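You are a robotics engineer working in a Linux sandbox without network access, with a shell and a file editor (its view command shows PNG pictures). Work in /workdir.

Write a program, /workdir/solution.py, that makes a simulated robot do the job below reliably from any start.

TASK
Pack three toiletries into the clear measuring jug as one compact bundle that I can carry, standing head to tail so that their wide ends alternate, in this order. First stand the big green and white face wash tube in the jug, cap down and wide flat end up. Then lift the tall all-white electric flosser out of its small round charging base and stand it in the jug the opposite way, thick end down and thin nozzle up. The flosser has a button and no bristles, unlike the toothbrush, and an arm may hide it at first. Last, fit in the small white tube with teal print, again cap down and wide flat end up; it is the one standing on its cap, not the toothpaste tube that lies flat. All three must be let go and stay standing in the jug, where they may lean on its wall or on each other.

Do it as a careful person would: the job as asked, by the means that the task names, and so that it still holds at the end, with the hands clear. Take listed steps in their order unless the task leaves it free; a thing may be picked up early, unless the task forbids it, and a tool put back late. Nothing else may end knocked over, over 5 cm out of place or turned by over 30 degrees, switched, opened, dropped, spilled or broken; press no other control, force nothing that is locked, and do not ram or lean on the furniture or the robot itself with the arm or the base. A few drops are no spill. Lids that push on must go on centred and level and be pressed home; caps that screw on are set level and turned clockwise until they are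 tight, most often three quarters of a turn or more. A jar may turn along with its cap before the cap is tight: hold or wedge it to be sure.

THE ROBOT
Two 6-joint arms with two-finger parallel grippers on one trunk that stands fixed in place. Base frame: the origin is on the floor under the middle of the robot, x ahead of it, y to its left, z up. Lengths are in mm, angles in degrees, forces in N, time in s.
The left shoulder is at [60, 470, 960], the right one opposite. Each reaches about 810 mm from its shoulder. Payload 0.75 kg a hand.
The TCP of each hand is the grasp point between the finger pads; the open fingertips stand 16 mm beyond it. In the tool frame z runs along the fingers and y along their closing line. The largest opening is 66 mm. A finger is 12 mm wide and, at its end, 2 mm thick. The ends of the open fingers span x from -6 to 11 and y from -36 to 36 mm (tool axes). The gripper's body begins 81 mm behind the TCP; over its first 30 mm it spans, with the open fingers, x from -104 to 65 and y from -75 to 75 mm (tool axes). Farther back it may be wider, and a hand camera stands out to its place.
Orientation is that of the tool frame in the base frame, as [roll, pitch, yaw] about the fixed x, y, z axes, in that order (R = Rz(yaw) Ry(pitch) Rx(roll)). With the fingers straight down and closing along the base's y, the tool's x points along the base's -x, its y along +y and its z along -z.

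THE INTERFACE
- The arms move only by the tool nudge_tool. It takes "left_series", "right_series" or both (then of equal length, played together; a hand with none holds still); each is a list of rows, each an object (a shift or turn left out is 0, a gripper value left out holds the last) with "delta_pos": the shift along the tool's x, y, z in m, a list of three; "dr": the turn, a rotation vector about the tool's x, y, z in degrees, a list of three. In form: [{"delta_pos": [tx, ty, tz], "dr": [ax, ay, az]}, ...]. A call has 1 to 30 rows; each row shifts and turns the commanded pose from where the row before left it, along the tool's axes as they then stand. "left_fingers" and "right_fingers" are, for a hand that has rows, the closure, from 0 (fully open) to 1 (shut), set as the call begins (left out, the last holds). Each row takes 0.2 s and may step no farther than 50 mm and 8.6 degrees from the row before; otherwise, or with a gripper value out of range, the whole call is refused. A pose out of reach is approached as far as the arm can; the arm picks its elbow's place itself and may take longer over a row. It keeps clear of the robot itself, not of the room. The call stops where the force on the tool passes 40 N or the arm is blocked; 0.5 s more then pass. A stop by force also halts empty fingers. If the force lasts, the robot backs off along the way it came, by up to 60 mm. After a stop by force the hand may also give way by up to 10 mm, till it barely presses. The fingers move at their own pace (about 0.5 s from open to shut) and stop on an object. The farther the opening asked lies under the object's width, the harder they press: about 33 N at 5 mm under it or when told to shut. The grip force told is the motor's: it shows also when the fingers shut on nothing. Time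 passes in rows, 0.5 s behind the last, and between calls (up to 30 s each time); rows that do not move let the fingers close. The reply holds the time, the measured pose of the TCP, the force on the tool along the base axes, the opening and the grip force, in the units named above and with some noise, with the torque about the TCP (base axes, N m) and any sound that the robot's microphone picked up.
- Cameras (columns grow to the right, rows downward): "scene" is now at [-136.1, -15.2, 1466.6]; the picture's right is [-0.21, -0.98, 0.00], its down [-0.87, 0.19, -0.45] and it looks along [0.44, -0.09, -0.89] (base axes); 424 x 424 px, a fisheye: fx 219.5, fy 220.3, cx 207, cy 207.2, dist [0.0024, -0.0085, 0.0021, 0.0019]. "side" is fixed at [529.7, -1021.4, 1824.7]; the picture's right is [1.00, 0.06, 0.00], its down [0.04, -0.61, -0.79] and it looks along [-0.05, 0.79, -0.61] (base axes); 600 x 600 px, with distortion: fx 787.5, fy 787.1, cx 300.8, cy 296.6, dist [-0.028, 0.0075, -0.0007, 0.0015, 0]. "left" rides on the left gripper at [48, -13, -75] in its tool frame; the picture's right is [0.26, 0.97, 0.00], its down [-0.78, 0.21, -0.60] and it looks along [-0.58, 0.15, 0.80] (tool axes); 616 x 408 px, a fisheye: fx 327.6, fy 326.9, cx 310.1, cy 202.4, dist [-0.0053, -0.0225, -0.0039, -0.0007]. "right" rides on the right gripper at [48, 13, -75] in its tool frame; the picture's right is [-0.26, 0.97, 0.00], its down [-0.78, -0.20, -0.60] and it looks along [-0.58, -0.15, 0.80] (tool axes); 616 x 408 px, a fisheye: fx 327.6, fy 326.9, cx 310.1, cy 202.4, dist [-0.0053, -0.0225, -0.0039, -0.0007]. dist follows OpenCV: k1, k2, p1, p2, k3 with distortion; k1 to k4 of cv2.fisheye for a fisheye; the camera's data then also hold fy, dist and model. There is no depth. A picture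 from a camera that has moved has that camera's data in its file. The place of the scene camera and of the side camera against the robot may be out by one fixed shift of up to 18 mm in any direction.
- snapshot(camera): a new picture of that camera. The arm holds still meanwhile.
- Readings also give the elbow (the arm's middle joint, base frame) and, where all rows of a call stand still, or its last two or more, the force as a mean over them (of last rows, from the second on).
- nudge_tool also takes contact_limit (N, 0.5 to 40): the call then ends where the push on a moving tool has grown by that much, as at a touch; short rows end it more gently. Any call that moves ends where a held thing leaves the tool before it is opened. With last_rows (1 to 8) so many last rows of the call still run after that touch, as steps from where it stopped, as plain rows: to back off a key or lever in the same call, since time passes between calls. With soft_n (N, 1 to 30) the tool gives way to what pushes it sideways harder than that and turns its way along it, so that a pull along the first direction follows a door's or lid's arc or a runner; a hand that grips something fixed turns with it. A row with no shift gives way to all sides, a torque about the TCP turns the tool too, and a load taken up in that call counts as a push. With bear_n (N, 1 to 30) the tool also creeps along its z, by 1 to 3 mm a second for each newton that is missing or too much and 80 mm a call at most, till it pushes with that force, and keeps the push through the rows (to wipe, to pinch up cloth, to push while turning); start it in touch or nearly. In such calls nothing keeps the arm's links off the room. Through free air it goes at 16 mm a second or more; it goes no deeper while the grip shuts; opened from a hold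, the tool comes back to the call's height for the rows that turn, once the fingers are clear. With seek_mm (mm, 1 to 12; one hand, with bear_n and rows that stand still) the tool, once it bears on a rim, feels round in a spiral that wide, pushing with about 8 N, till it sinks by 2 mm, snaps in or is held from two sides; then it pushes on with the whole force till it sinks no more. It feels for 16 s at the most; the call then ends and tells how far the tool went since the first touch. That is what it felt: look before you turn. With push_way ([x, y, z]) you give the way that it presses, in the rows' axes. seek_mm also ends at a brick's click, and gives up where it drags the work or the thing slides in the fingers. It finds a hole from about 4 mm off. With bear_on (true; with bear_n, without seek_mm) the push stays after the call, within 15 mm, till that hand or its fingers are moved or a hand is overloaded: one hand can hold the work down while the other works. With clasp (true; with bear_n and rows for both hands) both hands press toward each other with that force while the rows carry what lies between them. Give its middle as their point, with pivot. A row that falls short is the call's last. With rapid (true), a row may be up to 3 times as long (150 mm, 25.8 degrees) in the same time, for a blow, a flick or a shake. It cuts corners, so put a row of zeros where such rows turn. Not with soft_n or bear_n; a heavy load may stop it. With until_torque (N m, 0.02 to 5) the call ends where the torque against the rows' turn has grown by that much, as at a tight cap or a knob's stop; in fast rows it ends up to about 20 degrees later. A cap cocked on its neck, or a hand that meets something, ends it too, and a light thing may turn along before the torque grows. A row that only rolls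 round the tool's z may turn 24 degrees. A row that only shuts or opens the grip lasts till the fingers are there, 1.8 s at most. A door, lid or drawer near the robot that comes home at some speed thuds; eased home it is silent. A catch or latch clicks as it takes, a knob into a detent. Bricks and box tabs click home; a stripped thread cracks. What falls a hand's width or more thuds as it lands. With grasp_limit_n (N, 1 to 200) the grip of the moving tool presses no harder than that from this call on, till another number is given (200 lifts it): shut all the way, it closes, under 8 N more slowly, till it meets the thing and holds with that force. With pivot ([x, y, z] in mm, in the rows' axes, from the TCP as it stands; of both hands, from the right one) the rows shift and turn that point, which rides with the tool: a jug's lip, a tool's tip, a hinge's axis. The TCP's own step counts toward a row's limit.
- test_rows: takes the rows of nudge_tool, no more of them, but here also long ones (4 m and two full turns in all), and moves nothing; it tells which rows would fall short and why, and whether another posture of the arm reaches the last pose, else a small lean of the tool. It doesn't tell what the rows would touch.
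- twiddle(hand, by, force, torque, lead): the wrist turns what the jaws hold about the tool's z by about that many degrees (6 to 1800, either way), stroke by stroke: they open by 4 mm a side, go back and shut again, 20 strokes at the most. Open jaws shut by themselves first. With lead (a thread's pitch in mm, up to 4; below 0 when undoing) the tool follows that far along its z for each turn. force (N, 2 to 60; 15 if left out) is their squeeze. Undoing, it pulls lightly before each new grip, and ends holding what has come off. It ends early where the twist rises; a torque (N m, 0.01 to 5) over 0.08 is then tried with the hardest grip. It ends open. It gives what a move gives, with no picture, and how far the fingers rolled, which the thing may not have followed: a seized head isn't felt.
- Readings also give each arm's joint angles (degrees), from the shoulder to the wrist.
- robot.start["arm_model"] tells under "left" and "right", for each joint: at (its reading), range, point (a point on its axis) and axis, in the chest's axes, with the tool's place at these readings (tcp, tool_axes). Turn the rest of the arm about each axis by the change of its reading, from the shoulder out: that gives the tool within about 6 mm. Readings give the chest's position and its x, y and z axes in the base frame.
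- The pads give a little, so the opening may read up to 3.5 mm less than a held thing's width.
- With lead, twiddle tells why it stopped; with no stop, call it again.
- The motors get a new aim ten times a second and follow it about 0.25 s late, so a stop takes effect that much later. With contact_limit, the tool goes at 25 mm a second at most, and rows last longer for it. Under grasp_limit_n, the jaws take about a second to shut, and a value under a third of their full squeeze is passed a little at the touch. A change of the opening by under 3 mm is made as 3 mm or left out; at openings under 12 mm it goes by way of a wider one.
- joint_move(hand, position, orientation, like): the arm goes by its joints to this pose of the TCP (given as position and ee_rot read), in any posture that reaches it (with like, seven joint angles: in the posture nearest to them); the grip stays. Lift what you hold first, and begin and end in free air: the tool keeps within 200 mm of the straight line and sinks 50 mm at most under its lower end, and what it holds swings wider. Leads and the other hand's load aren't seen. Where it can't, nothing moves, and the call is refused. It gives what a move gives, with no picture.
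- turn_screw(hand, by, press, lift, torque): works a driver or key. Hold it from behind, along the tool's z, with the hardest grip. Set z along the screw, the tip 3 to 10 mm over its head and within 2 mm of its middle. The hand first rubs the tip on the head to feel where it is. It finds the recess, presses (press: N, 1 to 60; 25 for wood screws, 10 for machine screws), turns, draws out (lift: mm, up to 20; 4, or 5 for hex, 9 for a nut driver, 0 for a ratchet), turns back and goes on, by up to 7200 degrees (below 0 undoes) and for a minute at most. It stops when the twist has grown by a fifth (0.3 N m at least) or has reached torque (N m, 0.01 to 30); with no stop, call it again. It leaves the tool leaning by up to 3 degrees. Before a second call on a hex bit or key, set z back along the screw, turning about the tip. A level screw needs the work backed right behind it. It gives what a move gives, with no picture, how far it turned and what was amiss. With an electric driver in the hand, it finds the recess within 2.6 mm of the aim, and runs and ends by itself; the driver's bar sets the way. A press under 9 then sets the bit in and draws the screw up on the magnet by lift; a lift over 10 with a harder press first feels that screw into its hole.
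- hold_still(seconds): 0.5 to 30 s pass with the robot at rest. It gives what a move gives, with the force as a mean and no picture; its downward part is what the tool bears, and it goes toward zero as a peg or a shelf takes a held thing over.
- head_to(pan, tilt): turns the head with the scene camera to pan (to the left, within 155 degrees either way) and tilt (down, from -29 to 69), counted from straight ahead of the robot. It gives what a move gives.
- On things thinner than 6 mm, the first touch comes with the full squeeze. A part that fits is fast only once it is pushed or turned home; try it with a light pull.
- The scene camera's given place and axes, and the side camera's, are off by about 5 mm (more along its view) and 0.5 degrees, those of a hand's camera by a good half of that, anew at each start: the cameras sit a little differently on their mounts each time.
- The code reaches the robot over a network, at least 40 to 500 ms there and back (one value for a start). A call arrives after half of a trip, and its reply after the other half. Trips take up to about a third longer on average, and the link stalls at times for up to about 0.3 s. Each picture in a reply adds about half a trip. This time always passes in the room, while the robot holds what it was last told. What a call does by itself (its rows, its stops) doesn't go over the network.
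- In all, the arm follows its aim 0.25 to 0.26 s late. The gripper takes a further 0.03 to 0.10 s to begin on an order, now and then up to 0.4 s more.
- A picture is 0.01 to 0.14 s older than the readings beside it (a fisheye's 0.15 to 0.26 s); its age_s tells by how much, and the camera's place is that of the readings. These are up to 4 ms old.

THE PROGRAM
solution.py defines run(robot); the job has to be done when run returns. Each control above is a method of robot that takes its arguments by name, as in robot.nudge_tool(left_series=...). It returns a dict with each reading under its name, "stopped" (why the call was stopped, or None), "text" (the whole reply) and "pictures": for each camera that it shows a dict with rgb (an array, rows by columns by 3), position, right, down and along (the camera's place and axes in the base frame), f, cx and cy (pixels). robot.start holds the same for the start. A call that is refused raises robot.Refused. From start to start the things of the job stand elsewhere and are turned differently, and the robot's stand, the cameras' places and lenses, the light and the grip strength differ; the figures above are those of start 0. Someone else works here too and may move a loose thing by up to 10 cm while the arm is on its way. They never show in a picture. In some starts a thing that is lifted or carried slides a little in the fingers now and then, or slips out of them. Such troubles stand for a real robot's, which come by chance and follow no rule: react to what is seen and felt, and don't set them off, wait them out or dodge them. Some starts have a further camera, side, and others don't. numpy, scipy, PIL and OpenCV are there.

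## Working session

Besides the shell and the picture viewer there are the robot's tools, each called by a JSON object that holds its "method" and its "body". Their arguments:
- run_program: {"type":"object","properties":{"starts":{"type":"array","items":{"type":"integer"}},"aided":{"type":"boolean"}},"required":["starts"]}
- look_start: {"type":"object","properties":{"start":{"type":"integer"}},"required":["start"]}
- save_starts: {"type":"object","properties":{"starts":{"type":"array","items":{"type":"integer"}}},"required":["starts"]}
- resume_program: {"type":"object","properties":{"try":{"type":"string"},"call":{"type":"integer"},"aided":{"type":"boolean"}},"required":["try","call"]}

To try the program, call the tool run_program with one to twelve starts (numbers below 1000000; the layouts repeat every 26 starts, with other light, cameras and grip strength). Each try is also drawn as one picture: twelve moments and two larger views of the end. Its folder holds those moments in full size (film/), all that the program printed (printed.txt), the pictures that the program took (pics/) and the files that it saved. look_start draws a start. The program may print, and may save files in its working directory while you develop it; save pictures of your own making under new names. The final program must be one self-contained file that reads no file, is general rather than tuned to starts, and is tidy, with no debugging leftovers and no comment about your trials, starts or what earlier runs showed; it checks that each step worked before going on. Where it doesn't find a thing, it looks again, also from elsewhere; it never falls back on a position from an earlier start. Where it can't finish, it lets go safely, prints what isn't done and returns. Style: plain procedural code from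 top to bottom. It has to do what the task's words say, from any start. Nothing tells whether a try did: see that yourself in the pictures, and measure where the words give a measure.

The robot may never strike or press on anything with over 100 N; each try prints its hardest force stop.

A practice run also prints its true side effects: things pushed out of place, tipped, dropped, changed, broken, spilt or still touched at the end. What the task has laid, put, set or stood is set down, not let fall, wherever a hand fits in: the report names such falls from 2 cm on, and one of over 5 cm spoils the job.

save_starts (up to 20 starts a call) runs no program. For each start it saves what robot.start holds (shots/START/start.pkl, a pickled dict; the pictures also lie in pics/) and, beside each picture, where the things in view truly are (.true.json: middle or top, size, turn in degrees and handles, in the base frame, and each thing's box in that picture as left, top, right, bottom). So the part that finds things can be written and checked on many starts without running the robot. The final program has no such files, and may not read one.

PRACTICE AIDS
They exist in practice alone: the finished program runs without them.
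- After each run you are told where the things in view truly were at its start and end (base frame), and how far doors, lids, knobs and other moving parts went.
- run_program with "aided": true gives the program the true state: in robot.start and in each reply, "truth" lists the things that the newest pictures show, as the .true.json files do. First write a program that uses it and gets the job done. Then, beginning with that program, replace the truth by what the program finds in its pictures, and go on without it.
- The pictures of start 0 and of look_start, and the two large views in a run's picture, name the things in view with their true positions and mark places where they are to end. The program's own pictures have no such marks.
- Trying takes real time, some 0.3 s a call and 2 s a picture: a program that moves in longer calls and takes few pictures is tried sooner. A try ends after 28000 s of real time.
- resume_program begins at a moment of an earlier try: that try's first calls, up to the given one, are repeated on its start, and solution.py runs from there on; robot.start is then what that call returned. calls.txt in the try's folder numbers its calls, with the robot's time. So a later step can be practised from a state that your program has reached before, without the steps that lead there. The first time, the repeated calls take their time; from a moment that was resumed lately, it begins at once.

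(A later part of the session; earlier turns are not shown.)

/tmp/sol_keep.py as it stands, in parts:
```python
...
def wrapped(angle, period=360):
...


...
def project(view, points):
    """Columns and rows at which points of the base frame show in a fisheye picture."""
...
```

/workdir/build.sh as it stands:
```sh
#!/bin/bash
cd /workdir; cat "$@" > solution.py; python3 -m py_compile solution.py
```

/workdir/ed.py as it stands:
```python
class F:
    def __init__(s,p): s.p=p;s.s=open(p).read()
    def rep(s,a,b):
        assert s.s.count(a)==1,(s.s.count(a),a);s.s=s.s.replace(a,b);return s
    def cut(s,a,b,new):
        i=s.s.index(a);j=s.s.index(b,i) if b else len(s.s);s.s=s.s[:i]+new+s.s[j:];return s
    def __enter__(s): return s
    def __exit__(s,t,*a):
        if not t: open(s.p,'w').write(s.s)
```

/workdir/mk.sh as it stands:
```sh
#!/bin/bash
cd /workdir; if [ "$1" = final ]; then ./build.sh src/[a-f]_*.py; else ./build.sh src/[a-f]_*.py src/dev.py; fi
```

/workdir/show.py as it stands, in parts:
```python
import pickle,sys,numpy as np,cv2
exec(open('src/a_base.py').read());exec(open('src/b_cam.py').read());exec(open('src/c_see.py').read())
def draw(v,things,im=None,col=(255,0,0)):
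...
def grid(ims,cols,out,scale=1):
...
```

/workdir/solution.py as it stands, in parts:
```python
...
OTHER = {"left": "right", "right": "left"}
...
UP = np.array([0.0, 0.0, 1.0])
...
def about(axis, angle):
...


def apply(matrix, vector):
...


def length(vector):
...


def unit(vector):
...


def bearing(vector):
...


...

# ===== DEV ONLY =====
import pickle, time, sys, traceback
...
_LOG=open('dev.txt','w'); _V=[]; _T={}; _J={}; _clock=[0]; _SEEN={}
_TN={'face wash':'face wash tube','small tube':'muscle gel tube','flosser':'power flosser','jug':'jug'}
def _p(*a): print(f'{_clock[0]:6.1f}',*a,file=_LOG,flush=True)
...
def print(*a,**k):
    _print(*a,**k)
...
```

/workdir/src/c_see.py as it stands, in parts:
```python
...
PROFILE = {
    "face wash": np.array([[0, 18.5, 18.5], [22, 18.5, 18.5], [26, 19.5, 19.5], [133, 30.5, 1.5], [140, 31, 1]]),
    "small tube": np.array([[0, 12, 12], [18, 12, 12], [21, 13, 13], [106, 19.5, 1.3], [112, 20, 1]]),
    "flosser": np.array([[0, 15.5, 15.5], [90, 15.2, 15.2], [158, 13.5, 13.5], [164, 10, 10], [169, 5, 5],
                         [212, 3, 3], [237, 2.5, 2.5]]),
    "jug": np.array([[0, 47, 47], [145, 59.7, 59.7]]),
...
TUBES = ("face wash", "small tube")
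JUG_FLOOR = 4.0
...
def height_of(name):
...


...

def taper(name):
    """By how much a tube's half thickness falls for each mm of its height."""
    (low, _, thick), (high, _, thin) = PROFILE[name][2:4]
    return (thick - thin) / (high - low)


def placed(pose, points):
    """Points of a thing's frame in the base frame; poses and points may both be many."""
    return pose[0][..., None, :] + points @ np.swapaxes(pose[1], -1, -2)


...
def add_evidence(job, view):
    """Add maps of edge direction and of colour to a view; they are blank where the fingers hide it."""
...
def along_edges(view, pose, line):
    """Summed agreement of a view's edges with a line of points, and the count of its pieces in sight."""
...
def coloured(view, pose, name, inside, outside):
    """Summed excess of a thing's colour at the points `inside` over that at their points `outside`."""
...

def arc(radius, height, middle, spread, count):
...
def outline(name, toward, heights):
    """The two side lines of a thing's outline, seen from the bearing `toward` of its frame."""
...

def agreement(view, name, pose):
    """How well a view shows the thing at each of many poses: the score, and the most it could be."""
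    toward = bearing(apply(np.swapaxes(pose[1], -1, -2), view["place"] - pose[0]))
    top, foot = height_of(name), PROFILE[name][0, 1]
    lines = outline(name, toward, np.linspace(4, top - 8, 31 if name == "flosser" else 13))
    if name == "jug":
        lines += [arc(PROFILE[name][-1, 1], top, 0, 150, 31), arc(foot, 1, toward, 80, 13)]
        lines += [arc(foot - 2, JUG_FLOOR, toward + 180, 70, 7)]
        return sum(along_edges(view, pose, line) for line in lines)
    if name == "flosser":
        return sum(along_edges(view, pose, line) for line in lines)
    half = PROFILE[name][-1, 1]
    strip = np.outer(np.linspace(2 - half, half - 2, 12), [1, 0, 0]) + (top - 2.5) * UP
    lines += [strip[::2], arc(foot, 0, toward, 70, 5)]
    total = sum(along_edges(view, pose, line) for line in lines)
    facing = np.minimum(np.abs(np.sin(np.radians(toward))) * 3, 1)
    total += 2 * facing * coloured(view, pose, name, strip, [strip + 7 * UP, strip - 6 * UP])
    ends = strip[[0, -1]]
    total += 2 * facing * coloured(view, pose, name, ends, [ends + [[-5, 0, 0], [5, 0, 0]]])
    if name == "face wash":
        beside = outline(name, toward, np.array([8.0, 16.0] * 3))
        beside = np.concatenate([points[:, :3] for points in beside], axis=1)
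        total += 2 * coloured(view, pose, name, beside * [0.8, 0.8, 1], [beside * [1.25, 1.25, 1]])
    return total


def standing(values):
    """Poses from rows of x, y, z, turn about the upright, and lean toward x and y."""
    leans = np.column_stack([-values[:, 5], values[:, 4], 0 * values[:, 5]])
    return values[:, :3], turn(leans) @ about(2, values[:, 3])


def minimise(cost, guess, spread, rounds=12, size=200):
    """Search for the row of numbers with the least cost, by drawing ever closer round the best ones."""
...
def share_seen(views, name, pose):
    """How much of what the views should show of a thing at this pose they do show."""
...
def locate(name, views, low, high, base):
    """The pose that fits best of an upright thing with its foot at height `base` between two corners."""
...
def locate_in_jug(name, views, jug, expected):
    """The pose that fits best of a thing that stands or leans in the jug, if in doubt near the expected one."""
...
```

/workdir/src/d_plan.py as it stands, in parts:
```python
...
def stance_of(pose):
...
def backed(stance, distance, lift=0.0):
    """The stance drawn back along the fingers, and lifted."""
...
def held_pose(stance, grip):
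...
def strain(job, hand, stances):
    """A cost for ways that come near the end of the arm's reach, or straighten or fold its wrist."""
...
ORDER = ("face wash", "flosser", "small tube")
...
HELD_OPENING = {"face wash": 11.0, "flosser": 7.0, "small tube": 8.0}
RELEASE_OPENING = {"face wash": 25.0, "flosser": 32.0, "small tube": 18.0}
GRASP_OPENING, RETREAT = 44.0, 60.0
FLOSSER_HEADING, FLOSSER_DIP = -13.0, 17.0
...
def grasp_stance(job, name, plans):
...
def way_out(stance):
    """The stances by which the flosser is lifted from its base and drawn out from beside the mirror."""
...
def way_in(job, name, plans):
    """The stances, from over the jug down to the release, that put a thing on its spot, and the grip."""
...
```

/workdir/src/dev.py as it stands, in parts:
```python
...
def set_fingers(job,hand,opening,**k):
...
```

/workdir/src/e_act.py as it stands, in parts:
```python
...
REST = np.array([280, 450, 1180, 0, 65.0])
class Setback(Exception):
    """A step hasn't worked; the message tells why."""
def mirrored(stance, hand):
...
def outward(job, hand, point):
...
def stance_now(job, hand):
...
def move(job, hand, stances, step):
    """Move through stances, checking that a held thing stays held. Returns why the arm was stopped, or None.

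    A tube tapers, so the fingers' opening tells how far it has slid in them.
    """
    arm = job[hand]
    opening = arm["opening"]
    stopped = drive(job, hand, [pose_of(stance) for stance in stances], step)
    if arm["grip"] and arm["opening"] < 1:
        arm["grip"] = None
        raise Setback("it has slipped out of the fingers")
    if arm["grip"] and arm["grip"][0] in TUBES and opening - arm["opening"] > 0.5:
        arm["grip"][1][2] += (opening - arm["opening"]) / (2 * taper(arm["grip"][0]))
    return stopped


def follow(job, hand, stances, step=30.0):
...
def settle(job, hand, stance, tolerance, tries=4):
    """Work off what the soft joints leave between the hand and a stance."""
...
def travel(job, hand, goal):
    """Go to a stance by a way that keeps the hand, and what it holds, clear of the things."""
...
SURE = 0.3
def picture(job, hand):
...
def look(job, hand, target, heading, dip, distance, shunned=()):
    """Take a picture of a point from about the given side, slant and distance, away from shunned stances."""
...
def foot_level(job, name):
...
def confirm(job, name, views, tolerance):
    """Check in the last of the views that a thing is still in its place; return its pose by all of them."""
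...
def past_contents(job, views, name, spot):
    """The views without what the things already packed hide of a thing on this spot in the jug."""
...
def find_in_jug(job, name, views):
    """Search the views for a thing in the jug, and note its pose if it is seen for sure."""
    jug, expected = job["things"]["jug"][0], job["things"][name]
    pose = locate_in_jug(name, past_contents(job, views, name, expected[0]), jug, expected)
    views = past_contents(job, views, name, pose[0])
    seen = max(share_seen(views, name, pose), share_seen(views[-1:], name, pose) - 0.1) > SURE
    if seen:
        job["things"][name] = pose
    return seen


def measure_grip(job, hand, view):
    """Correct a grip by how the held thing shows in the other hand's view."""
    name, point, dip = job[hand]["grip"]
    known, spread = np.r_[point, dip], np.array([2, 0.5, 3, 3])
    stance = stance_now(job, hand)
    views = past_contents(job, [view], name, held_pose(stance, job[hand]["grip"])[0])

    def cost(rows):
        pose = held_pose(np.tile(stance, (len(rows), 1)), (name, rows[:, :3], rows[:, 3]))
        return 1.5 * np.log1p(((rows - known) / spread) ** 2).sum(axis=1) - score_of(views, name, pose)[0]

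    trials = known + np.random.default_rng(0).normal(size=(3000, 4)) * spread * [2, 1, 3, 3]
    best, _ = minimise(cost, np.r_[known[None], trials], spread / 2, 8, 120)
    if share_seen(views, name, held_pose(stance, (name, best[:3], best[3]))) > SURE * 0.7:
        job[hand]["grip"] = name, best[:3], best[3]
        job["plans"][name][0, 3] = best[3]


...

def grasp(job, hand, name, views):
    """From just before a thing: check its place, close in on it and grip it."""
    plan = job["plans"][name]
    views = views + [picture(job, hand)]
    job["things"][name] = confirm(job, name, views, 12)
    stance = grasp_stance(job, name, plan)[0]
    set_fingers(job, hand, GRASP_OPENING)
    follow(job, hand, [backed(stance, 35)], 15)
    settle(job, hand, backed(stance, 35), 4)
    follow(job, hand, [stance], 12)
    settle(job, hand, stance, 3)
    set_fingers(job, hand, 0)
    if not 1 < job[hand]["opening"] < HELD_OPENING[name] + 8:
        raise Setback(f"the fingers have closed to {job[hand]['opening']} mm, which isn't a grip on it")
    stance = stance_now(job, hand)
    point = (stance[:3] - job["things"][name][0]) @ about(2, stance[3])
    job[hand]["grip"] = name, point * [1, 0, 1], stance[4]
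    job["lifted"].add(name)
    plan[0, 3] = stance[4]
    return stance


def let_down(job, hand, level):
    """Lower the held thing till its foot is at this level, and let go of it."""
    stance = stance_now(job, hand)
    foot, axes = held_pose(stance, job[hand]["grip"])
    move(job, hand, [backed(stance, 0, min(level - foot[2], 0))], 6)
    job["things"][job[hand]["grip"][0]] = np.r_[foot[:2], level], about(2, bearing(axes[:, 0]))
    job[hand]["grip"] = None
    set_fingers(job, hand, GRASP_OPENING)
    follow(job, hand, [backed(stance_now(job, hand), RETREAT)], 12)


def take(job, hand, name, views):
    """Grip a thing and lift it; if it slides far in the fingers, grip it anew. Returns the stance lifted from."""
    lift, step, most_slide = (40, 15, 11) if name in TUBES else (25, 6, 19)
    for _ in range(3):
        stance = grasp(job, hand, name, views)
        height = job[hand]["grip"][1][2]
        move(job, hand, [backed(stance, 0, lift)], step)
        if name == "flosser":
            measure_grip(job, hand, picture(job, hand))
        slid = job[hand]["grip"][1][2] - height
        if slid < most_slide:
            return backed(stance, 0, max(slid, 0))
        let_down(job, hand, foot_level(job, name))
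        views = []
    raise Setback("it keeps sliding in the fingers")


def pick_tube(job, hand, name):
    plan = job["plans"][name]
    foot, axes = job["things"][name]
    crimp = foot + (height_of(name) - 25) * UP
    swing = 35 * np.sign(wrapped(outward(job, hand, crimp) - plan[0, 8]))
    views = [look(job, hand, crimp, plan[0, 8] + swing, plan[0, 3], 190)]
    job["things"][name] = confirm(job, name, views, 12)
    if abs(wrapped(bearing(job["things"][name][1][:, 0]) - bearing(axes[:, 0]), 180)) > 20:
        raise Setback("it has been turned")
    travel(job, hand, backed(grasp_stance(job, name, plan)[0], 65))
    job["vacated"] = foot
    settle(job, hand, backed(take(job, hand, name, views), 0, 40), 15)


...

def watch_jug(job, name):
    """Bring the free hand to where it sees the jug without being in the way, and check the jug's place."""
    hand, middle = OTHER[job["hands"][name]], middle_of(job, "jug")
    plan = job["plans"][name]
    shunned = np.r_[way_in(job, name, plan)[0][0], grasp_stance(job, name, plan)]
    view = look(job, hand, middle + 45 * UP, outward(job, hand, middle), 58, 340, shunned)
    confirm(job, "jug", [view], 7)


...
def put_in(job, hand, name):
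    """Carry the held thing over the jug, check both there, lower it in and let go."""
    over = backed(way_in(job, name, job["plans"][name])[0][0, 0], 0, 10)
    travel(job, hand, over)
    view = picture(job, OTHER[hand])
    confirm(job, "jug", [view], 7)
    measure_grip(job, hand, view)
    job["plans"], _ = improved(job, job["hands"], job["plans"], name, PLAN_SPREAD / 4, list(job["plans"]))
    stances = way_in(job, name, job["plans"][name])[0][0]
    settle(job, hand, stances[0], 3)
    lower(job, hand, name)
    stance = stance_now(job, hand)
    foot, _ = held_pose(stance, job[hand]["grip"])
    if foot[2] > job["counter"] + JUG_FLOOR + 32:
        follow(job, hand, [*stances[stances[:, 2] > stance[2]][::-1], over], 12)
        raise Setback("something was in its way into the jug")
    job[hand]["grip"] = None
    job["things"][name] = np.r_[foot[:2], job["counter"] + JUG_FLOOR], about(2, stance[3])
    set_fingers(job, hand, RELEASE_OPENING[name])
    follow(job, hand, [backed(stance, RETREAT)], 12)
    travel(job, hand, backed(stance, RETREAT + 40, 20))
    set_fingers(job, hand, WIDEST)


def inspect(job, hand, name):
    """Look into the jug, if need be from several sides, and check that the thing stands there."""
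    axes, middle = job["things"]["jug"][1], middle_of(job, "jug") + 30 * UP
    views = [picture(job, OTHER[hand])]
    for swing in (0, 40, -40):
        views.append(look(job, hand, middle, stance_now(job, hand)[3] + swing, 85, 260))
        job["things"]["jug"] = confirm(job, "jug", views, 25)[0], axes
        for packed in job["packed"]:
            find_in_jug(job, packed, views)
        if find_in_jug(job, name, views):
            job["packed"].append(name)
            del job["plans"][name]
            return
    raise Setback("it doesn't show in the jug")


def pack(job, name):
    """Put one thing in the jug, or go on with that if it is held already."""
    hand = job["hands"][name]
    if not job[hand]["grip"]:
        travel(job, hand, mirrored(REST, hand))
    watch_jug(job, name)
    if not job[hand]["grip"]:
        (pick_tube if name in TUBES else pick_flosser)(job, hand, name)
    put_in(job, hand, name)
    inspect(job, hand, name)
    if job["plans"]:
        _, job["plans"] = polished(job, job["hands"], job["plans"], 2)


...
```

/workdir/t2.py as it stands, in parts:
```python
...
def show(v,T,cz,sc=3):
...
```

View /workdir/v/show.png

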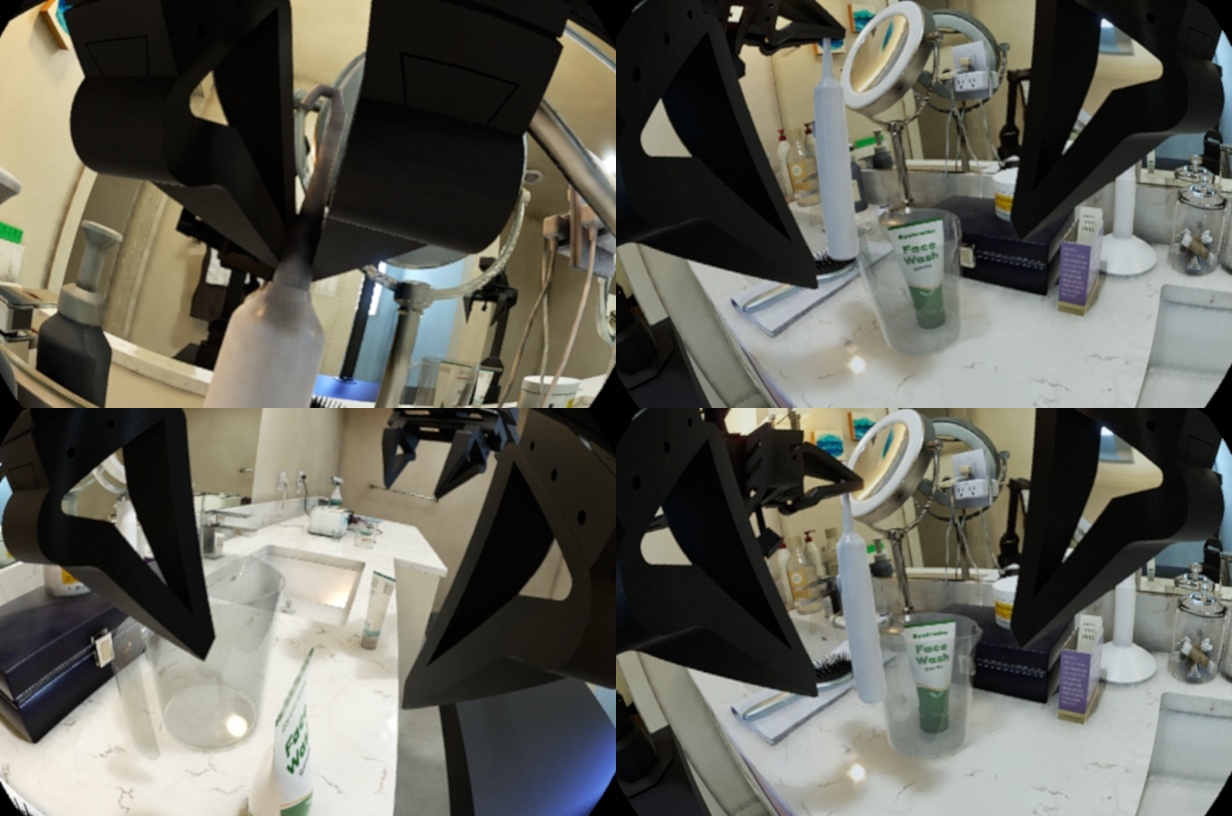

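```bash
cd /workdir && cp solution.py /tmp/old_sol.py && cat > /tmp/e4.py <<'E'
from ed import F
with F('src/c_see.py') as f:
    f.cut('def agreement','def standing','''def agreement(view, name, pose):
    """How well a view shows the thing at each of many poses: the score, and the most it could be."""
    eye = apply(np.swapaxes(pose[1], -1, -2), view["place"] - pose[0])
    toward, top, foot = bearing(eye), height_of(name), PROFILE[name][0, 1]
    lines = outline(name, toward, np.linspace(4, top - 8, 31 if name == "flosser" else 13))
    if name == "jug":
        lines += [arc(PROFILE[name][-1, 1], top, 0, 150, 31), arc(foot, 1, toward, 80, 13)]
        lines += [arc(foot - 2, JUG_FLOOR, toward + 180, 70, 7)]
    elif name == "flosser":
        lines += 2 * [*outline(name, toward, PROFILE[name][2:5, 0]), arc(foot, 1, toward, 70, 5)]
    if name not in TUBES:
        return sum(along_edges(view, pose, line) for line in lines)
    half = PROFILE[name][-1, 1]
    strip = np.outer(np.linspace(2 - half, half - 2, 12), [1, 0, 0]) + (top - 2.5) * UP
    lines += [strip[::2], arc(foot, 0, toward, 70, 5)]
    total = sum(along_edges(view, pose, line) for line in lines)
    across = 6 * unit(np.cross(eye - top * UP, [1, 0, 0]))[:, None]
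    total += 2 * coloured(view, pose, name, strip, [strip + across, strip - across])
    ends = strip[[0, -1]]
    total += 2 * coloured(view, pose, name, ends, [ends + [[-5, 0, 0], [5, 0, 0]]])
    if name == "face wash":
        beside = np.concatenate(outline(name, toward, np.array([8.0, 12.0, 16.0])), axis=1)
        total += 2 * coloured(view, pose, name, beside * [0.8, 0.8, 1], [beside * [1.25, 1.25, 1]])
    return total


''')
    f.cut('def taper','def placed','')
with F('src/d_plan.py') as f:
    f.rep('''RELEASE_OPENING = {''','''SLIDE_PER_CLOSING = {"face wash": 3.0, "flosser": 14.0, "small tube": 3.6}
RELEASE_OPENING = {''')
with F('src/e_act.py') as f:
    f.rep("A tube tapers, so the fingers' opening tells how far it has slid in them.","The things taper where they are held, so the fingers' opening tells how far one has slid.")
    f.rep('''    if arm["grip"] and arm["grip"][0] in TUBES and opening - arm["opening"] > 0.5:
        arm["grip"][1][2] += (opening - arm["opening"]) / (2 * taper(arm["grip"][0]))
''','''    if arm["grip"] and opening - arm["opening"] > 0.35:
        arm["grip"][1][2] += (opening - arm["opening"]) * SLIDE_PER_CLOSING[arm["grip"][0]]
''')
    f.rep('''    best, _ = minimise(cost, np.r_[known[None], trials], spread / 2, 8, 120)
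''','''    best, _ = minimise(cost, np.r_[known[None], trials], spread / 2, 4, 120)
    best, _ = minimise(cost, best + np.outer(np.arange(-40, 50), [0, 0, 1, 0]), spread / 2, 8, 120)
''')
    f.rep('''    over = backed(way_in(job, name, job["plans"][name])[0][0, 0], 0, 10)
''','''    overs = np.array([backed(way_in(job, name, job["plans"][name])[0][0, 0], 0, lift) for lift in (34, 22, 10)])
    over = overs[np.argmin(strain(job, hand, overs[:, None]) + [0, 0.1, 0.2])]
''')
E
PYTHONPATH=. python3 /tmp/e4.py && ./mk.sh && cat > t6.py <<'E'
# offline tests on logs: python3 t6.py pre|jug|grip runs...
import sys,pickle,glob,numpy as np
src=open('solution.py').read().split('# ===== DEV ONLY')[0] if len(sys.argv)<2 or not sys.argv[1].endswith('0') else open('/tmp/old_sol.py').read().split('# ===== DEV ONLY')[0]
exec(src)
np.set_printoptions(precision=1,suppress=True,linewidth=200)
TN={'face wash':'face wash tube','small tube':'muscle gel tube','flosser':'power flosser','jug':'jug'}
def load(r):
    V,job=pickle.load(open(f'{r}/log.pkl','rb'));return V,job
def state(job,m):
    job['things']=dict(m['things']);return job
mode=sys.argv[1].rstrip('0')
for r in sorted(x for a in sys.argv[2:] for x in glob.glob(f'runs/{a}*')):
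    V,job=load(r);o=''
    for i,(v,m) in enumerate(V):
        w=m['who'];T=m['truth']
        if mode=='pre' and w.startswith('pick_tube') and w.endswith('grasp'):
            state(job,m);P=m['pose'][v['hand']][0];n=min(TUBES,key=lambda n:length(job['things'][n][0][:2]-P[:2]))
            vs=[add_evidence(job,dict(v))];foot=job['things'][n][0];L=job['counter']
            here=locate(n,vs,foot-2,foot+2,L);ar=locate(n,vs,foot-130,foot+130,L)
            rnd=np.random.default_rng(i);fake=[]
            for d in (20,30,50,70,90):
                q=foot+d*about(2,rnd.uniform(0,360))[:,0];h=locate(n,vs,q-2,q+2,L)
                if length(h[0]-q)<12: fake.append(share_seen(vs,n,h))
            o+=f' | {n[0]} {share_seen(vs,n,here):.2f} d{length(here[0]-foot):.0f} ar {share_seen(vs,n,ar):.2f} d{length(ar[0]-foot):.0f} fake {max(fake+[0]):.2f}'
        if mode=='jug' and w=='inspect':
            j=i+1
            while j<len(V) and V[j][1]['who']=='inspect/look': j+=1
            vs=[add_evidence(job,dict(x)) for x,_ in V[i:j]];state(job,V[j-1][1]);T=V[j-1][1]['truth']
            J=job['things']['jug'][0];inn=[n for n in ORDER if length(job['things'][n][0][:2]-J[:2])<70];n=inn[-1];job['packed']=inn[:-1]
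            if n=='flosser': n='small tube';job['packed']=inn;job['things'][n]=(J+np.r_[-(job['things']['flosser'][0]+job['things']['face wash'][0]-2*J)[:2],4],np.eye(3));tag='ABS'
            elif n=='face wash': continue
            else: tag='pre'
            e=job['things'][n];p=locate_in_jug(n,past_contents(job,vs,n,e[0]),J,e);pv=past_contents(job,vs,n,p[0])
            err=(p[0]+p[1][:,2]*56-J)[:2]-(np.array(T[TN[n]]['centre'][:2])-T['jug']['top'][:2])
            o+=f' | {tag} {share_seen(pv,n,p):.2f} '+' '.join(f'{share_seen([x],n,p):.2f}' for x in pv)+(f' err {length(err):.0f} #{i}' if tag=='pre' else '')
        if mode=='grip' and w.startswith('put_in'):
            h=OTHER[v['hand']];g=m['grip'][h]
            if g[0]!='flosser': continue
            state(job,m);job['packed']=['face wash'];job['plans']={g[0]:np.zeros((1,11))};S=stance_of(m['pose'][h]);stance_now=lambda job,hand:S
            job[h]['grip']=(g[0],np.array([0,0,185.]),V[i-1][1]['pose'][h] and g[2]);vv=add_evidence(job,dict(v));measure_grip(job,h,vv)
            f,ax=held_pose(S,job[h]['grip']);t=T[TN[g[0]]]
            err=(f+ax[:,2]*118.5-job['things']['jug'][0])-(np.array(t['centre'])-T['jug']['top']+[0,0,4])
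            o+=f" | z{job[h]['grip'][1][2]:.0f} {share_seen([vv],g[0],(f,ax)):.2f} e{err.round()}".replace('. ',' ').replace('  ',' ')
    print(r[5:],o,flush=True)
E
export OMP_NUM_THREADS=1; (python3 t6.py pre 019 017_start23 017_start9 > /tmp/a.txt 2>&1 &  python3 t6.py grip 019 017_start23 017_start9 > /tmp/b.txt 2>&1; wait); cat /tmp/a.txt /tmp/b.txt
```

```text
017_start23  | f 0.35 d10 ar 0.35 d10 fake 0.15 | s 0.69 d16 ar 0.70 d16 fake 0.18
017_start9  | f 0.35 d3 ar 0.28 d21 fake 0.17 | s 0.25 d2 ar 0.28 d122 fake 0.07
019_start10  | f 0.54 d13 ar 0.54 d12 fake 0.00 | s 0.24 d7 ar 0.24 d7 fake 0.10
019_start16  | f 0.25 d3 ar 0.23 d3 fake 0.09 | s 0.25 d2 ar 0.28 d105 fake 0.15
019_start2  | f 0.28 d6 ar 0.26 d11 fake 0.22 | s 0.24 d6 ar 0.24 d6 fake 0.14
019_start22  | f 0.24 d16 ar 0.23 d16 fake 0.08 | f 0.16 d18 ar 0.18 d108 fake 0.17 | f 0.18 d9 ar 0.18 d127 fake 0.09 | s 0.59 d3 ar 0.59 d3 fake 0.27
019_start4  | f 0.30 d2 ar 0.18 d137 fake 0.19 | s 0.23 d5 ar 0.23 d6 fake 0.08
019_start9  | f 0.31 d14 ar 0.31 d14 fake 0.17 | f 0.28 d10 ar 0.28 d10 fake 0.11
017_start23  | z191 0.46 e[ 0 -1 -7.] | z187 0.37 e[ 0 -1 -3.] | z184 0.47 e[ 1 -1 -1.]
017_start9  | z211 0.53 e[ 1 -3 -0.] | z211 0.55 e[ 2 -1 -1.] | z212 0.49 e[ 1 -1 -1.]
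019_start10  | z184 0.51 e[ 2 -3 -3.] | z184 0.53 e[ 2 -3 -2.] | z182 0.50 e[ 2 -3 0.]
019_start16  | z200 0.50 e[ 1 -2 -0.] | z200 0.54 e[ 1 -2 -1.] | z200 0.45 e[ 0 -3 -0.]
019_start2  | z185 0.47 e[-1 -1 -1.] | z186 0.53 e[-1 -1 -1.] | z185 0.30 e[-1 -1 0.]
019_start22  | z187 0.50 e[-1 -0 -0.] | z188 0.61 e[-1 0 -0.] | z190 0.49 e[-1 0 1.]
019_start4  | z182 0.48 e[-1 -1 0.] | z183 0.54 e[-0 -0 -1.] | z184 0.51 e[-0 0 -1.]
019_start9  | z218 0.50 e[ 2 -1 -3.] | z218 0.49 e[ 5 -7 4.] | z217 0.35 e[19 -4 29.]
```

```bash
cd /workdir && export OMP_NUM_THREADS=1; (python3 t6.py jug 019_start10 019_start16 019_start2 017_start23 017_start9 > /tmp/a.txt 2>&1 &  python3 t6.py jug 019_start4 016_start3 > /tmp/b.txt 2>&1; wait); cat /tmp/a.txt /tmp/b.txt; grep -h MOVED runs/019_start{10,16,2,22,4}/dev.txt | awk '{print $3,$4}' | sort | uniq -c
```

```text
017_start23  | ABS 0.20 0.29 0.08 | pre 0.27 0.35 0.16 err 2 #37
017_start9  | ABS 0.18 0.18 0.15 | pre 0.42 0.60 0.18 err 1 #37
019_start10  | ABS 0.16 0.20 0.07 | pre 0.31 0.11 0.22 0.23 0.39 err 1 #38
019_start16  | ABS 0.18 0.10 0.22 | pre 0.32 0.44 0.15 err 2 #38
019_start2  | ABS 0.17 0.16 0.15 | pre 0.19 0.04 0.17 0.18 0.17 err 3 #38
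019_start22  | ABS 0.18 0.18 0.15 | pre 0.47 0.70 0.16 err 2 #56
016_start3  | ABS 0.13 0.13 | pre 0.38 0.38 err 20 #38
019_start4  | ABS 0.16 0.13 0.17 | pre 0.31 0.23 0.13 0.46 err 2 #38
      5 face wash
      1 jug [
      5 muscle gel
      3 power flosser
```

```bash
cd /workdir && cat > /tmp/crop.py <<'E'
import sys;sys.path.insert(0,'/workdir')
from show import *
ims=[]
for a in sys.argv[1:]:
    r,i=a.split(':');V,job=pickle.load(open(f'runs/{r}/log.pkl','rb'));v,m=V[int(i)]
    J=m['things']['jug'][0];x,y=project(v,(J+[0,0,85])[None]);s=328*190/length(v['place']-J-[0,0,85])
    ims.append(np.ascontiguousarray(cv2.resize(cv2.getRectSubPix(v['rgb'],(int(s),int(s)),(float(x[0]),float(y[0]))),(300,300),interpolation=cv2.INTER_CUBIC)[::-1,::-1]))
grid(ims,4,'v/show.png')
E
python3 /tmp/crop.py 019_start2:{38,39,40,41} 019_start10:{38,39,40,41}
```

```text
(no output)
```

View /workdir/v/show.png

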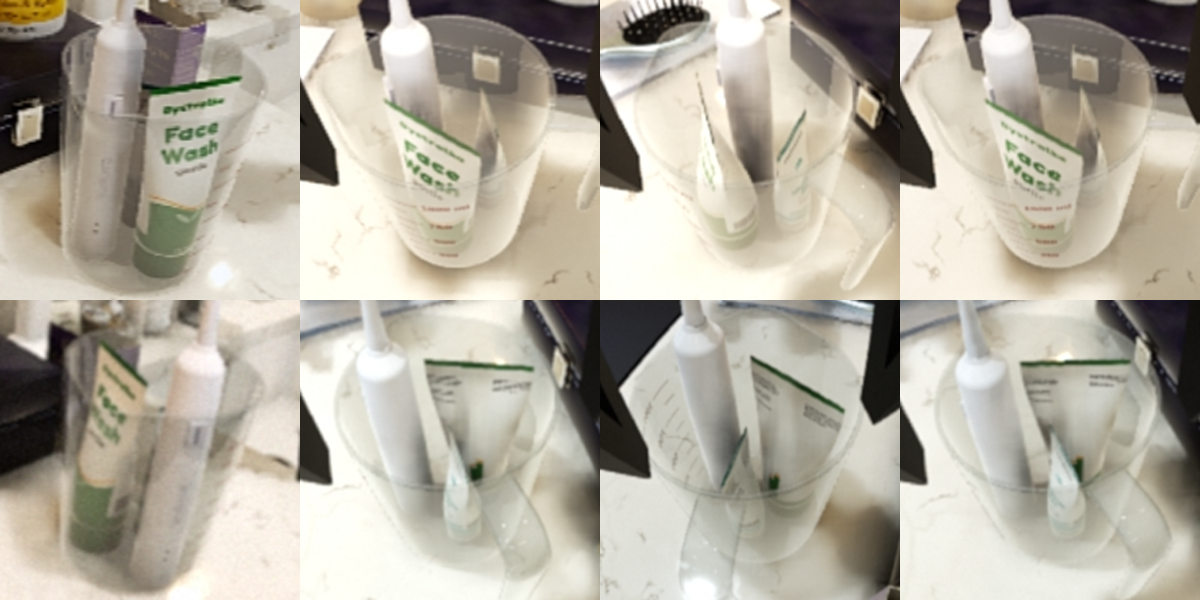

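```bash
cd /workdir && cat > /tmp/e5.py <<'E'
from ed import F
with F('src/e_act.py') as f:
    f.cut('def grasp(','def let_down','''def grasp(job, hand, name):
    """From just before a thing, close in on it and grip it."""
    plan = job["plans"][name]
    stance = grasp_stance(job, name, plan)[0]
    set_fingers(job, hand, GRASP_OPENING)
    follow(job, hand, [backed(stance, 35)], 15)
    settle(job, hand, backed(stance, 35), 4)
    follow(job, hand, [stance], 12)
    settle(job, hand, stance, 3)
    set_fingers(job, hand, 0)
    if not 1 < job[hand]["opening"] < HELD_OPENING[name] + 8:
        raise Setback(f"the fingers have closed to {job[hand]['opening']} mm, which isn't a grip on it")
    stance = stance_now(job, hand)
    point = (stance[:3] - job["things"][name][0]) @ about(2, stance[3])
    job[hand]["grip"] = name, point * [1, 0, 1], stance[4]
    job["lifted"].add(name)
    plan[0, 3] = stance[4]
    return stance


''')
    f.cut('def take(','def watch_jug','''def lift(job, hand, name, height, step, most_slide):
    """Lift a thing just gripped. Returns how far it has slid in the fingers; if too far, it is let go again."""
    gripped_at = job[hand]["grip"][1][2]
    move(job, hand, [backed(stance_now(job, hand), 0, height)], step)
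    if name == "flosser":
        measure_grip(job, hand, picture(job, hand))
    slid = job[hand]["grip"][1][2] - gripped_at
    if slid > most_slide:
        let_down(job, hand, foot_level(job, name))
        raise Setback("it has slid in the fingers")
    return max(slid, 0)


def pick_tube(job, hand, name):
    plan = job["plans"][name]
    foot, axes = job["things"][name]
    target = foot + (height_of(name) - 35) * UP
    side = np.sign(wrapped(outward(job, hand, target) - plan[0, 8]))
    views = []
    for swing, distance in ((65, 220), (28, 165)):
        views.append(look(job, hand, target, plan[0, 8] + side * swing, plan[0, 3], distance))
        job["things"][name] = confirm(job, name, views, 14)
    if abs(wrapped(bearing(job["things"][name][1][:, 0]) - bearing(axes[:, 0]), 180)) > 20:
        raise Setback("it has been turned")
    travel(job, hand, backed(grasp_stance(job, name, plan)[0], 55))
    job["vacated"] = foot
    grasp(job, hand, name)
    lift(job, hand, name, 40, 15, 11)


def pick_flosser(job, hand, name):
    plan = job["plans"][name]
    stance = grasp_stance(job, name, plan)[0]
    ahead = np.r_[about(2, FLOSSER_HEADING)[:, 0], 0, 0]
    travel(job, hand, stance - 230 * ahead + [0, 0, 40, 0, 22])
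    views = []
    for offset in ([0, 70, 20, -12, 22], [0, 0, 0, 0, 14]):
        follow(job, hand, [stance - 130 * ahead + offset])
        views.append(picture(job, hand))
    job["things"][name] = confirm(job, name, views, 25)
    follow(job, hand, [backed(grasp_stance(job, name, plan)[0], 75)], 20)
    job["things"][name] = confirm(job, name, views + [picture(job, hand)], 12)
    stance = grasp(job, hand, name)
    lifted, *drawn = way_out(backed(stance, 0, lift(job, hand, name, 25, 6, 19)))
    settle(job, hand, lifted, 6)
    follow(job, hand, drawn, 15)


''')
    f.rep('''    for swing in (0, 40, -40):
        views.append(look(job, hand, middle, stance_now(job, hand)[3] + swing, 85, 260))
''','''    for looker, swing in ((hand, 0), (OTHER[hand], 0), (hand, 50), (hand, -50)):
        heading = outward(job, looker, middle)
        if name in TUBES:
            heading += wrapped(bearing(job["things"][name][1][:, 1]) - heading, 180)
        views.append(look(job, looker, middle, heading + swing, 85, 260))
''')
    f.rep('''share_seen(views[-1:], name, pose) - 0.1) > SURE''','''*(share_seen([view], name, pose) - 0.12 for view in views)) > SURE''')
    f.rep('''    if not job[hand]["grip"]:
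        travel(job, hand, mirrored(REST, hand))
    watch_jug''','''    if not job[hand]["grip"]:
        travel(job, hand, mirrored(REST, hand))
    watch_jug''')
E
PYTHONPATH=. python3 /tmp/e5.py && ./mk.sh; cp /tmp/crop.py crop.py
```

```text
(no output)
```

{"method": "run_program", "body": {"starts": [9,19,5,7], "aided": true}}

```text
start 9: the program ran to its end; ended at 460 s after 169 calls; force stops 0; side effects: none; picture: runs/020_start9/film.png
truly, at the start (base frame, mm): face wash tube middle [380.0, 130.0, 970.0], turned -90.0 degrees; jug top [478.0, 36.0, 904.0], turned 87.0 degrees; power flosser middle [778.0, 416.0, 1036.0], turned -78.0 degrees; muscle gel tube middle [341.0, -190.0, 956.0], turned -37.0 degrees; hairbrush middle [444.0, 272.0, 930.0], turned -7.0 degrees; white face cloth middle [479.0, 291.0, 907.0], its own corners [[336.0, 198.0, 905.0], [340.0, 202.0, 910.0], [639.0, 236.0, 908.0], [636.0, 239.0, 903.0]], 50% lying open; measuring jug middle [479.0, 51.0, 972.0], turned 87.0 degrees
truly, at the end (base frame, mm): face wash tube middle [503.0, 41.0, 974.0], turned -41.0 degrees; jug top [478.0, 36.0, 904.0], turned 87.0 degrees; power flosser middle [458.0, 53.0, 1023.0], turned -71.0 degrees; muscle gel tube middle [467.0, 10.0, 960.0], turned -131.0 degrees; hairbrush middle [444.0, 272.0, 930.0], turned -7.0 degrees; white face cloth middle [479.0, 291.0, 907.0], its own corners [[336.0, 198.0, 905.0], [340.0, 202.0, 910.0], [639.0, 236.0, 908.0], [636.0, 239.0, 903.0]], 50% lying open
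truly, parts that move: top vanity drawer slides from 0 (shut) to 380 (open) mm: 0 at the start, 0 to 0 on the way, 0 at the end; box clasp turns from 0 (shut) to 80 (open) degrees: -0 at the start, -0 to -0 on the way, -0 at the end; mirror light knob turns from 0 (shut) to 90 (open) degrees: 0 at the start, 0 to 0 on the way, 0 at the end; lighted mirror head turns from -10 (shut) to 32 (open) degrees: 29.6 at the start, 29.6 to 29.6 on the way, 29.6 at the end; flosser button slides from 0 (shut) to 2 (open) mm: -0 at the start, -0 to -0 on the way, -0 at the end; soap pump slides from 0 (shut) to 12 (open) mm: -0 at the start, -0 to -0 on the way, -0 at the end; corner tap lever turns from 0 (shut) to 24 (open) degrees: -0 at the start, -0 to -0 on the way, -0 at the end; white mirror head turns from -15 (shut) to 35 (open) degrees: 17.1 at the start, 17.1 to 17.1 on the way, 17.1 at the end
Setback with the face wash: it has slipped out of the fingers
All three stand in the jug.

start 19: the program ran to its end; ended at 350 s after 129 calls; force stops 0; side effects: none; picture: runs/020_start19/film.png
truly, at the start (base frame, mm): face wash tube middle [367.0, -29.0, 970.0], turned 175.0 degrees; jug top [410.0, -140.0, 904.0], turned 0.0 degrees; power flosser middle [728.0, 266.0, 1036.0], turned -78.0 degrees; muscle gel tube middle [448.0, -263.0, 956.0], turned 28.0 degrees; measuring jug middle [425.0, -140.0, 972.0], turned 0.0 degrees; box clasp middle [552.0, -102.0, 944.0], turned to -0.0 degrees (shut 0.0, open 80.0); hairbrush middle [394.0, 122.0, 930.0], turned -7.0 degrees; white face cloth middle [429.0, 140.0, 907.0], its own corners [[286.0, 48.0, 905.0], [290.0, 52.0, 910.0], [589.0, 86.0, 908.0], [586.0, 89.0, 903.0]], 50%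 lying open; bandage box middle [578.0, -270.0, 951.0], turned -90.0 degrees; tub lid middle [657.0, -154.0, 1038.0], turned -72.0 degrees; wrapped bandage middle [583.0, -269.0, 944.0], its own corners [[541.0, -254.0, 902.0], [541.0, -284.0, 902.0], [612.0, -284.0, 996.0], [612.0, -254.0, 996.0]], 68% lying open; jewelry box lid middle [634.0, -101.0, 973.0], turned to -0.0 degrees (shut 0.0, open 92.0); wrapped bandage middle [589.0, -271.0, 949.0], its own corners [[552.0, -256.0, 902.0], [552.0, -286.0, 902.0], [615.0, -286.0, 1004.0], [615.0, -256.0, 1004.0]], 60% lying open; wrapped bandage middle [595.0, -269.0, 954.0], its own corners [[564.0, -254.0, 902.0], [564.0, -284.0, 902.0], [617.0, -284.0, 1010.0], [617.0, -254.0, 1010.0]], 49% lying open; wrapped bandage middle [599.0, -271.0, 957.0], its own corners [[572.0, -256.0, 902.0], [572.0, -286.0, 902.0], [618.0, -286.0, 1014.0], [618.0, -256.0, 1014.0]], 45% lying open; body butter tub middle [657.0, -154.0, 1012.0], turned -72.0 degrees
truly, at the end (base frame, mm): face wash tube middle [418.0, -161.0, 974.0], turned -149.0 degrees; jug top [410.0, -140.0, 904.0], turned 0.0 degrees; power flosser middle [429.0, -122.0, 1023.0], turned -118.0 degrees; muscle gel tube middle [383.0, -130.0, 960.0], turned 57.0 degrees; flosser button middle [417.0, -116.0, 1026.0], slid to -0.0 (shut 0.0, open 2.0); measuring jug middle [425.0, -140.0, 972.0], turned 0.0 degrees; bandage box middle [578.0, -270.0, 951.0], turned -90.0 degrees; wrapped bandage middle [583.0, -269.0, 944.0], its own corners [[541.0, -254.0, 902.0], [541.0, -284.0, 902.0], [612.0, -284.0, 996.0], [612.0, -254.0, 996.0]], 68% lying open; wrapped bandage middle [589.0, -271.0, 949.0], its own corners [[552.0, -256.0, 902.0], [552.0, -286.0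, 902.0], [615.0, -286.0, 1004.0], [615.0, -256.0, 1004.0]], 60% lying open; wrapped bandage middle [595.0, -269.0, 954.0], its own corners [[564.0, -254.0, 902.0], [564.0, -284.0, 902.0], [617.0, -284.0, 1010.0], [617.0, -254.0, 1010.0]], 49% lying open; white face cloth middle [429.0, 140.0, 907.0], its own corners [[286.0, 48.0, 905.0], [290.0, 52.0, 910.0], [589.0, 86.0, 908.0], [586.0, 89.0, 903.0]], 50% lying open; hairbrush middle [394.0, 122.0, 930.0], turned -7.0 degrees
truly, parts that move: box clasp turns from 0 (shut) to 80 (open) degrees: -0 at the start, -0 to -0 on the way, -0 at the end; jewelry box lid turns from 0 (shut) to 92 (open) degrees: -0 at the start, -0 to -0 on the way, -0 at the end; corner tap lever turns from 0 (shut) to 24 (open) degrees: -0 at the start, -0 to -0 on the way, -0 at the end; monday lid turns from 0 (shut) to 110 (open) degrees: -0 at the start, -0 to -0 on the way, -0 at the end; sunday lid turns from 0 (shut) to 110 (open) degrees: -0 at the start, -0 to -0 on the way, -0 at the end; tuesday lid turns from 0 (shut) to 110 (open) degrees: -0 at the start, -0 to -0 on the way, -0 at the end; wednesday lid turns from 0 (shut) to 110 (open) degrees: -0 at the start, -0 to -0 on the way, -0 at the end; top vanity drawer slides from 0 (shut) to 380 (open) mm: 0 at the start, 0 to 0 on the way, 0 at the end
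All three stand in the jug.

start 5: the program ran to its end; ended at 457 s after 147 calls; force stops 1, the hardest at 40 N; side effects: none; picture: runs/020_start5/film.png
truly, at the start (base frame, mm): face wash tube middle [405.0, 0.0, 970.0], turned 168.0 degrees; jug top [450.0, -143.0, 904.0], turned -125.0 degrees; power flosser middle [778.0, 316.0, 1036.0], turned -78.0 degrees; muscle gel tube middle [465.0, -301.0, 956.0], turned 107.0 degrees; measuring jug middle [442.0, -155.0, 972.0], turned -125.0 degrees; hairbrush middle [444.0, 172.0, 930.0], turned -7.0 degrees; white face cloth middle [479.0, 190.0, 907.0], its own corners [[336.0, 98.0, 905.0], [340.0, 102.0, 910.0], [639.0, 136.0, 908.0], [636.0, 139.0, 903.0]], 50% lying open; box clasp middle [602.0, -52.0, 944.0], turned to -0.0 degrees (shut 0.0, open 80.0); bandage box middle [628.0, -220.0, 951.0], turned -90.0 degrees; wrapped bandage middle [633.0, -219.0, 944.0], its own corners [[591.0, -204.0, 902.0], [591.0, -234.0, 902.0], [662.0, -234.0, 996.0], [662.0, -204.0, 996.0]], 68% lying open; wrapped bandage middle [639.0, -221.0, 949.0], its own corners [[602.0, -206.0, 902.0], [602.0, -236.0, 902.0], [665.0, -236.0, 1004.0], [665.0, -206.0, 1004.0]], 60% lying open; wrapped bandage middle [645.0, -219.0, 954.0], its own corners [[614.0, -204.0, 902.0], [614.0, -234.0, 902.0], [667.0, -234.0, 1010.0], [667.0, -204.0, 1010.0]], 49% lying open; wrapped bandage middle [649.0, -221.0, 957.0], its own corners [[622.0, -206.0, 902.0], [622.0, -236.0, 902.0], [668.0, -236.0, 1014.0], [668.0, -206.0, 1014.0]], 45% lying open; wrapped bandage middle [651.0, -219.0, 958.0], its own corners [[629.0, -204.0, 902.0], [629.0, -234.0, 902.0], [669.0, -234.0, 1017.0], [669.0, -204.0,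 1017.0]], 42% lying open
truly, at the end (base frame, mm): face wash tube middle [469.0, -131.0, 974.0], turned 163.0 degrees; jug top [450.0, -143.0, 904.0], turned -125.0 degrees; power flosser middle [423.0, -143.0, 1023.0], turned -126.0 degrees; muscle gel tube middle [465.0, -174.0, 960.0], turned -80.0 degrees; flosser button middle [412.0, -134.0, 1026.0], slid to -0.0 (shut 0.0, open 2.0); measuring jug middle [442.0, -155.0, 972.0], turned -125.0 degrees; white face cloth middle [479.0, 190.0, 907.0], its own corners [[336.0, 98.0, 905.0], [340.0, 102.0, 910.0], [639.0, 136.0, 908.0], [636.0, 139.0, 903.0]], 50% lying open; hairbrush middle [444.0, 172.0, 930.0], turned -7.0 degrees
truly, parts that move: box clasp turns from 0 (shut) to 80 (open) degrees: -0 at the start, -0 to -0 on the way, -0 at the end; top vanity drawer slides from 0 (shut) to 380 (open) mm: 0 at the start, 0 to 0 on the way, 0 at the end; mirror light knob turns from 0 (shut) to 90 (open) degrees: 0 at the start, 0 to 0 on the way, 0 at the end; lighted mirror head turns from -10 (shut) to 32 (open) degrees: 29.6 at the start, 29.6 to 29.6 on the way, 29.6 at the end; flosser button slides from 0 (shut) to 2 (open) mm: -0 at the start, -0 to -0 on the way, -0 at the end; soap pump slides from 0 (shut) to 12 (open) mm: -0 at the start, -0 to -0 on the way, -0 at the end; corner tap lever turns from 0 (shut) to 24 (open) degrees: -0 at the start, -0 to -0 on the way, -0 at the end; white mirror head turns from -15 (shut) to 35 (open) degrees: 17.1 at the start, 17.1 to 17.1 on the way, 17.1 at the end
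Setback with the flosser: the left arm was stopped: stopped in row 5 (left hand): the force on the tool passed its limit at 40 N (the readings are from after the stop); the commanded pose is now the measured one
All three stand in the jug.

start 7: the program ran to its end; ended at 390 s after 143 calls; force stops 0; side effects: none; picture: runs/020_start7/film.png
truly, at the start (base frame, mm): face wash tube middle [340.0, 14.0, 970.0], turned 119.0 degrees; jug top [417.0, -108.0, 904.0], turned -4.0 degrees; power flosser middle [728.0, 316.0, 1036.0], turned -78.0 degrees; muscle gel tube middle [341.0, -308.0, 956.0], turned 21.0 degrees; measuring jug middle [432.0, -109.0, 972.0], turned -4.0 degrees; box clasp middle [552.0, -52.0, 944.0], turned to -0.0 degrees (shut 0.0, open 80.0); bandage box middle [578.0, -220.0, 951.0], turned -90.0 degrees; white face cloth middle [429.0, 190.0, 907.0], its own corners [[286.0, 98.0, 905.0], [290.0, 102.0, 910.0], [589.0, 136.0, 908.0], [586.0, 139.0, 903.0]], 50% lying open; wrapped bandage middle [583.0, -219.0, 944.0], its own corners [[541.0, -204.0, 902.0], [541.0, -234.0, 902.0], [612.0, -234.0, 996.0], [612.0, -204.0, 996.0]], 68% lying open; wrapped bandage middle [589.0, -221.0, 949.0], its own corners [[552.0, -206.0, 902.0], [552.0, -236.0, 902.0], [615.0, -236.0, 1004.0], [615.0, -206.0, 1004.0]], 60% lying open; hairbrush middle [394.0, 172.0, 930.0], turned -7.0 degrees; wrapped bandage middle [595.0, -219.0, 954.0], its own corners [[564.0, -204.0, 902.0], [564.0, -234.0, 902.0], [617.0, -234.0, 1010.0], [617.0, -204.0, 1010.0]], 49% lying open; wrapped bandage middle [599.0, -221.0, 957.0], its own corners [[572.0, -206.0, 902.0], [572.0, -236.0, 902.0], [618.0, -236.0, 1014.0], [618.0,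 -206.0, 1014.0]], 45% lying open; tub lid middle [657.0, -104.0, 1038.0], turned -72.0 degrees; body butter tub middle [657.0, -104.0, 1012.0], turned -72.0 degrees; jewelry box lid middle [634.0, -51.0, 973.0], turned to -0.0 degrees (shut 0.0, open 92.0)
truly, at the end (base frame, mm): face wash tube middle [410.0, -129.0, 974.0], turned 21.0 degrees; jug top [417.0, -108.0, 904.0], turned -4.0 degrees; power flosser middle [442.0, -97.0, 1023.0], turned -132.0 degrees; muscle gel tube middle [399.0, -85.0, 960.0], turned 51.0 degrees; white face cloth middle [429.0, 190.0, 907.0], its own corners [[286.0, 98.0, 905.0], [290.0, 102.0, 910.0], [589.0, 136.0, 908.0], [586.0, 139.0, 903.0]], 50% lying open; hairbrush middle [394.0, 172.0, 930.0], turned -7.0 degrees; flosser button middle [431.0, -87.0, 1026.0], slid to -0.0 (shut 0.0, open 2.0); measuring jug middle [432.0, -109.0, 972.0], turned -4.0 degrees; bandage box middle [578.0, -220.0, 951.0], turned -90.0 degrees; wrapped bandage middle [583.0, -219.0, 944.0], its own corners [[541.0, -204.0, 902.0], [541.0, -234.0, 902.0], [612.0, -234.0, 996.0], [612.0, -204.0, 996.0]], 68% lying open; wrapped bandage middle [589.0, -221.0, 949.0], its own corners [[552.0, -206.0, 902.0], [552.0, -236.0, 902.0], [615.0, -236.0, 1004.0], [615.0, -206.0, 1004.0]], 60% lying open
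truly, parts that move: box clasp turns from 0 (shut) to 80 (open) degrees: -0 at the start, -0 to -0 on the way, -0 at the end; jewelry box lid turns from 0 (shut) to 92 (open) degrees: -0 at the start, -0 to -0 on the way, -0 at the end; corner tap lever turns from 0 (shut) to 24 (open) degrees: -0 at the start, -0 to -0 on the way, -0 at the end; soap pump slides from 0 (shut) to 12 (open) mm: -0 at the start, -0 to -0 on the way, -0 at the end; top vanity drawer slides from 0 (shut) to 380 (open) mm: 0 at the start, 0 to 0 on the way, 0 at the end; mirror light knob turns from 0 (shut) to 90 (open) degrees: 0 at the start, 0 to 0 on the way, 0 at the end; lighted mirror head turns from -10 (shut) to 32 (open) degrees: 29.6 at the start, 29.6 to 29.6 on the way, 29.6 at the end; flosser button slides from 0 (shut) to 2 (open) mm: -0 at the start, -0 to -0 on the way, -0 at the end
All three stand in the jug.
```

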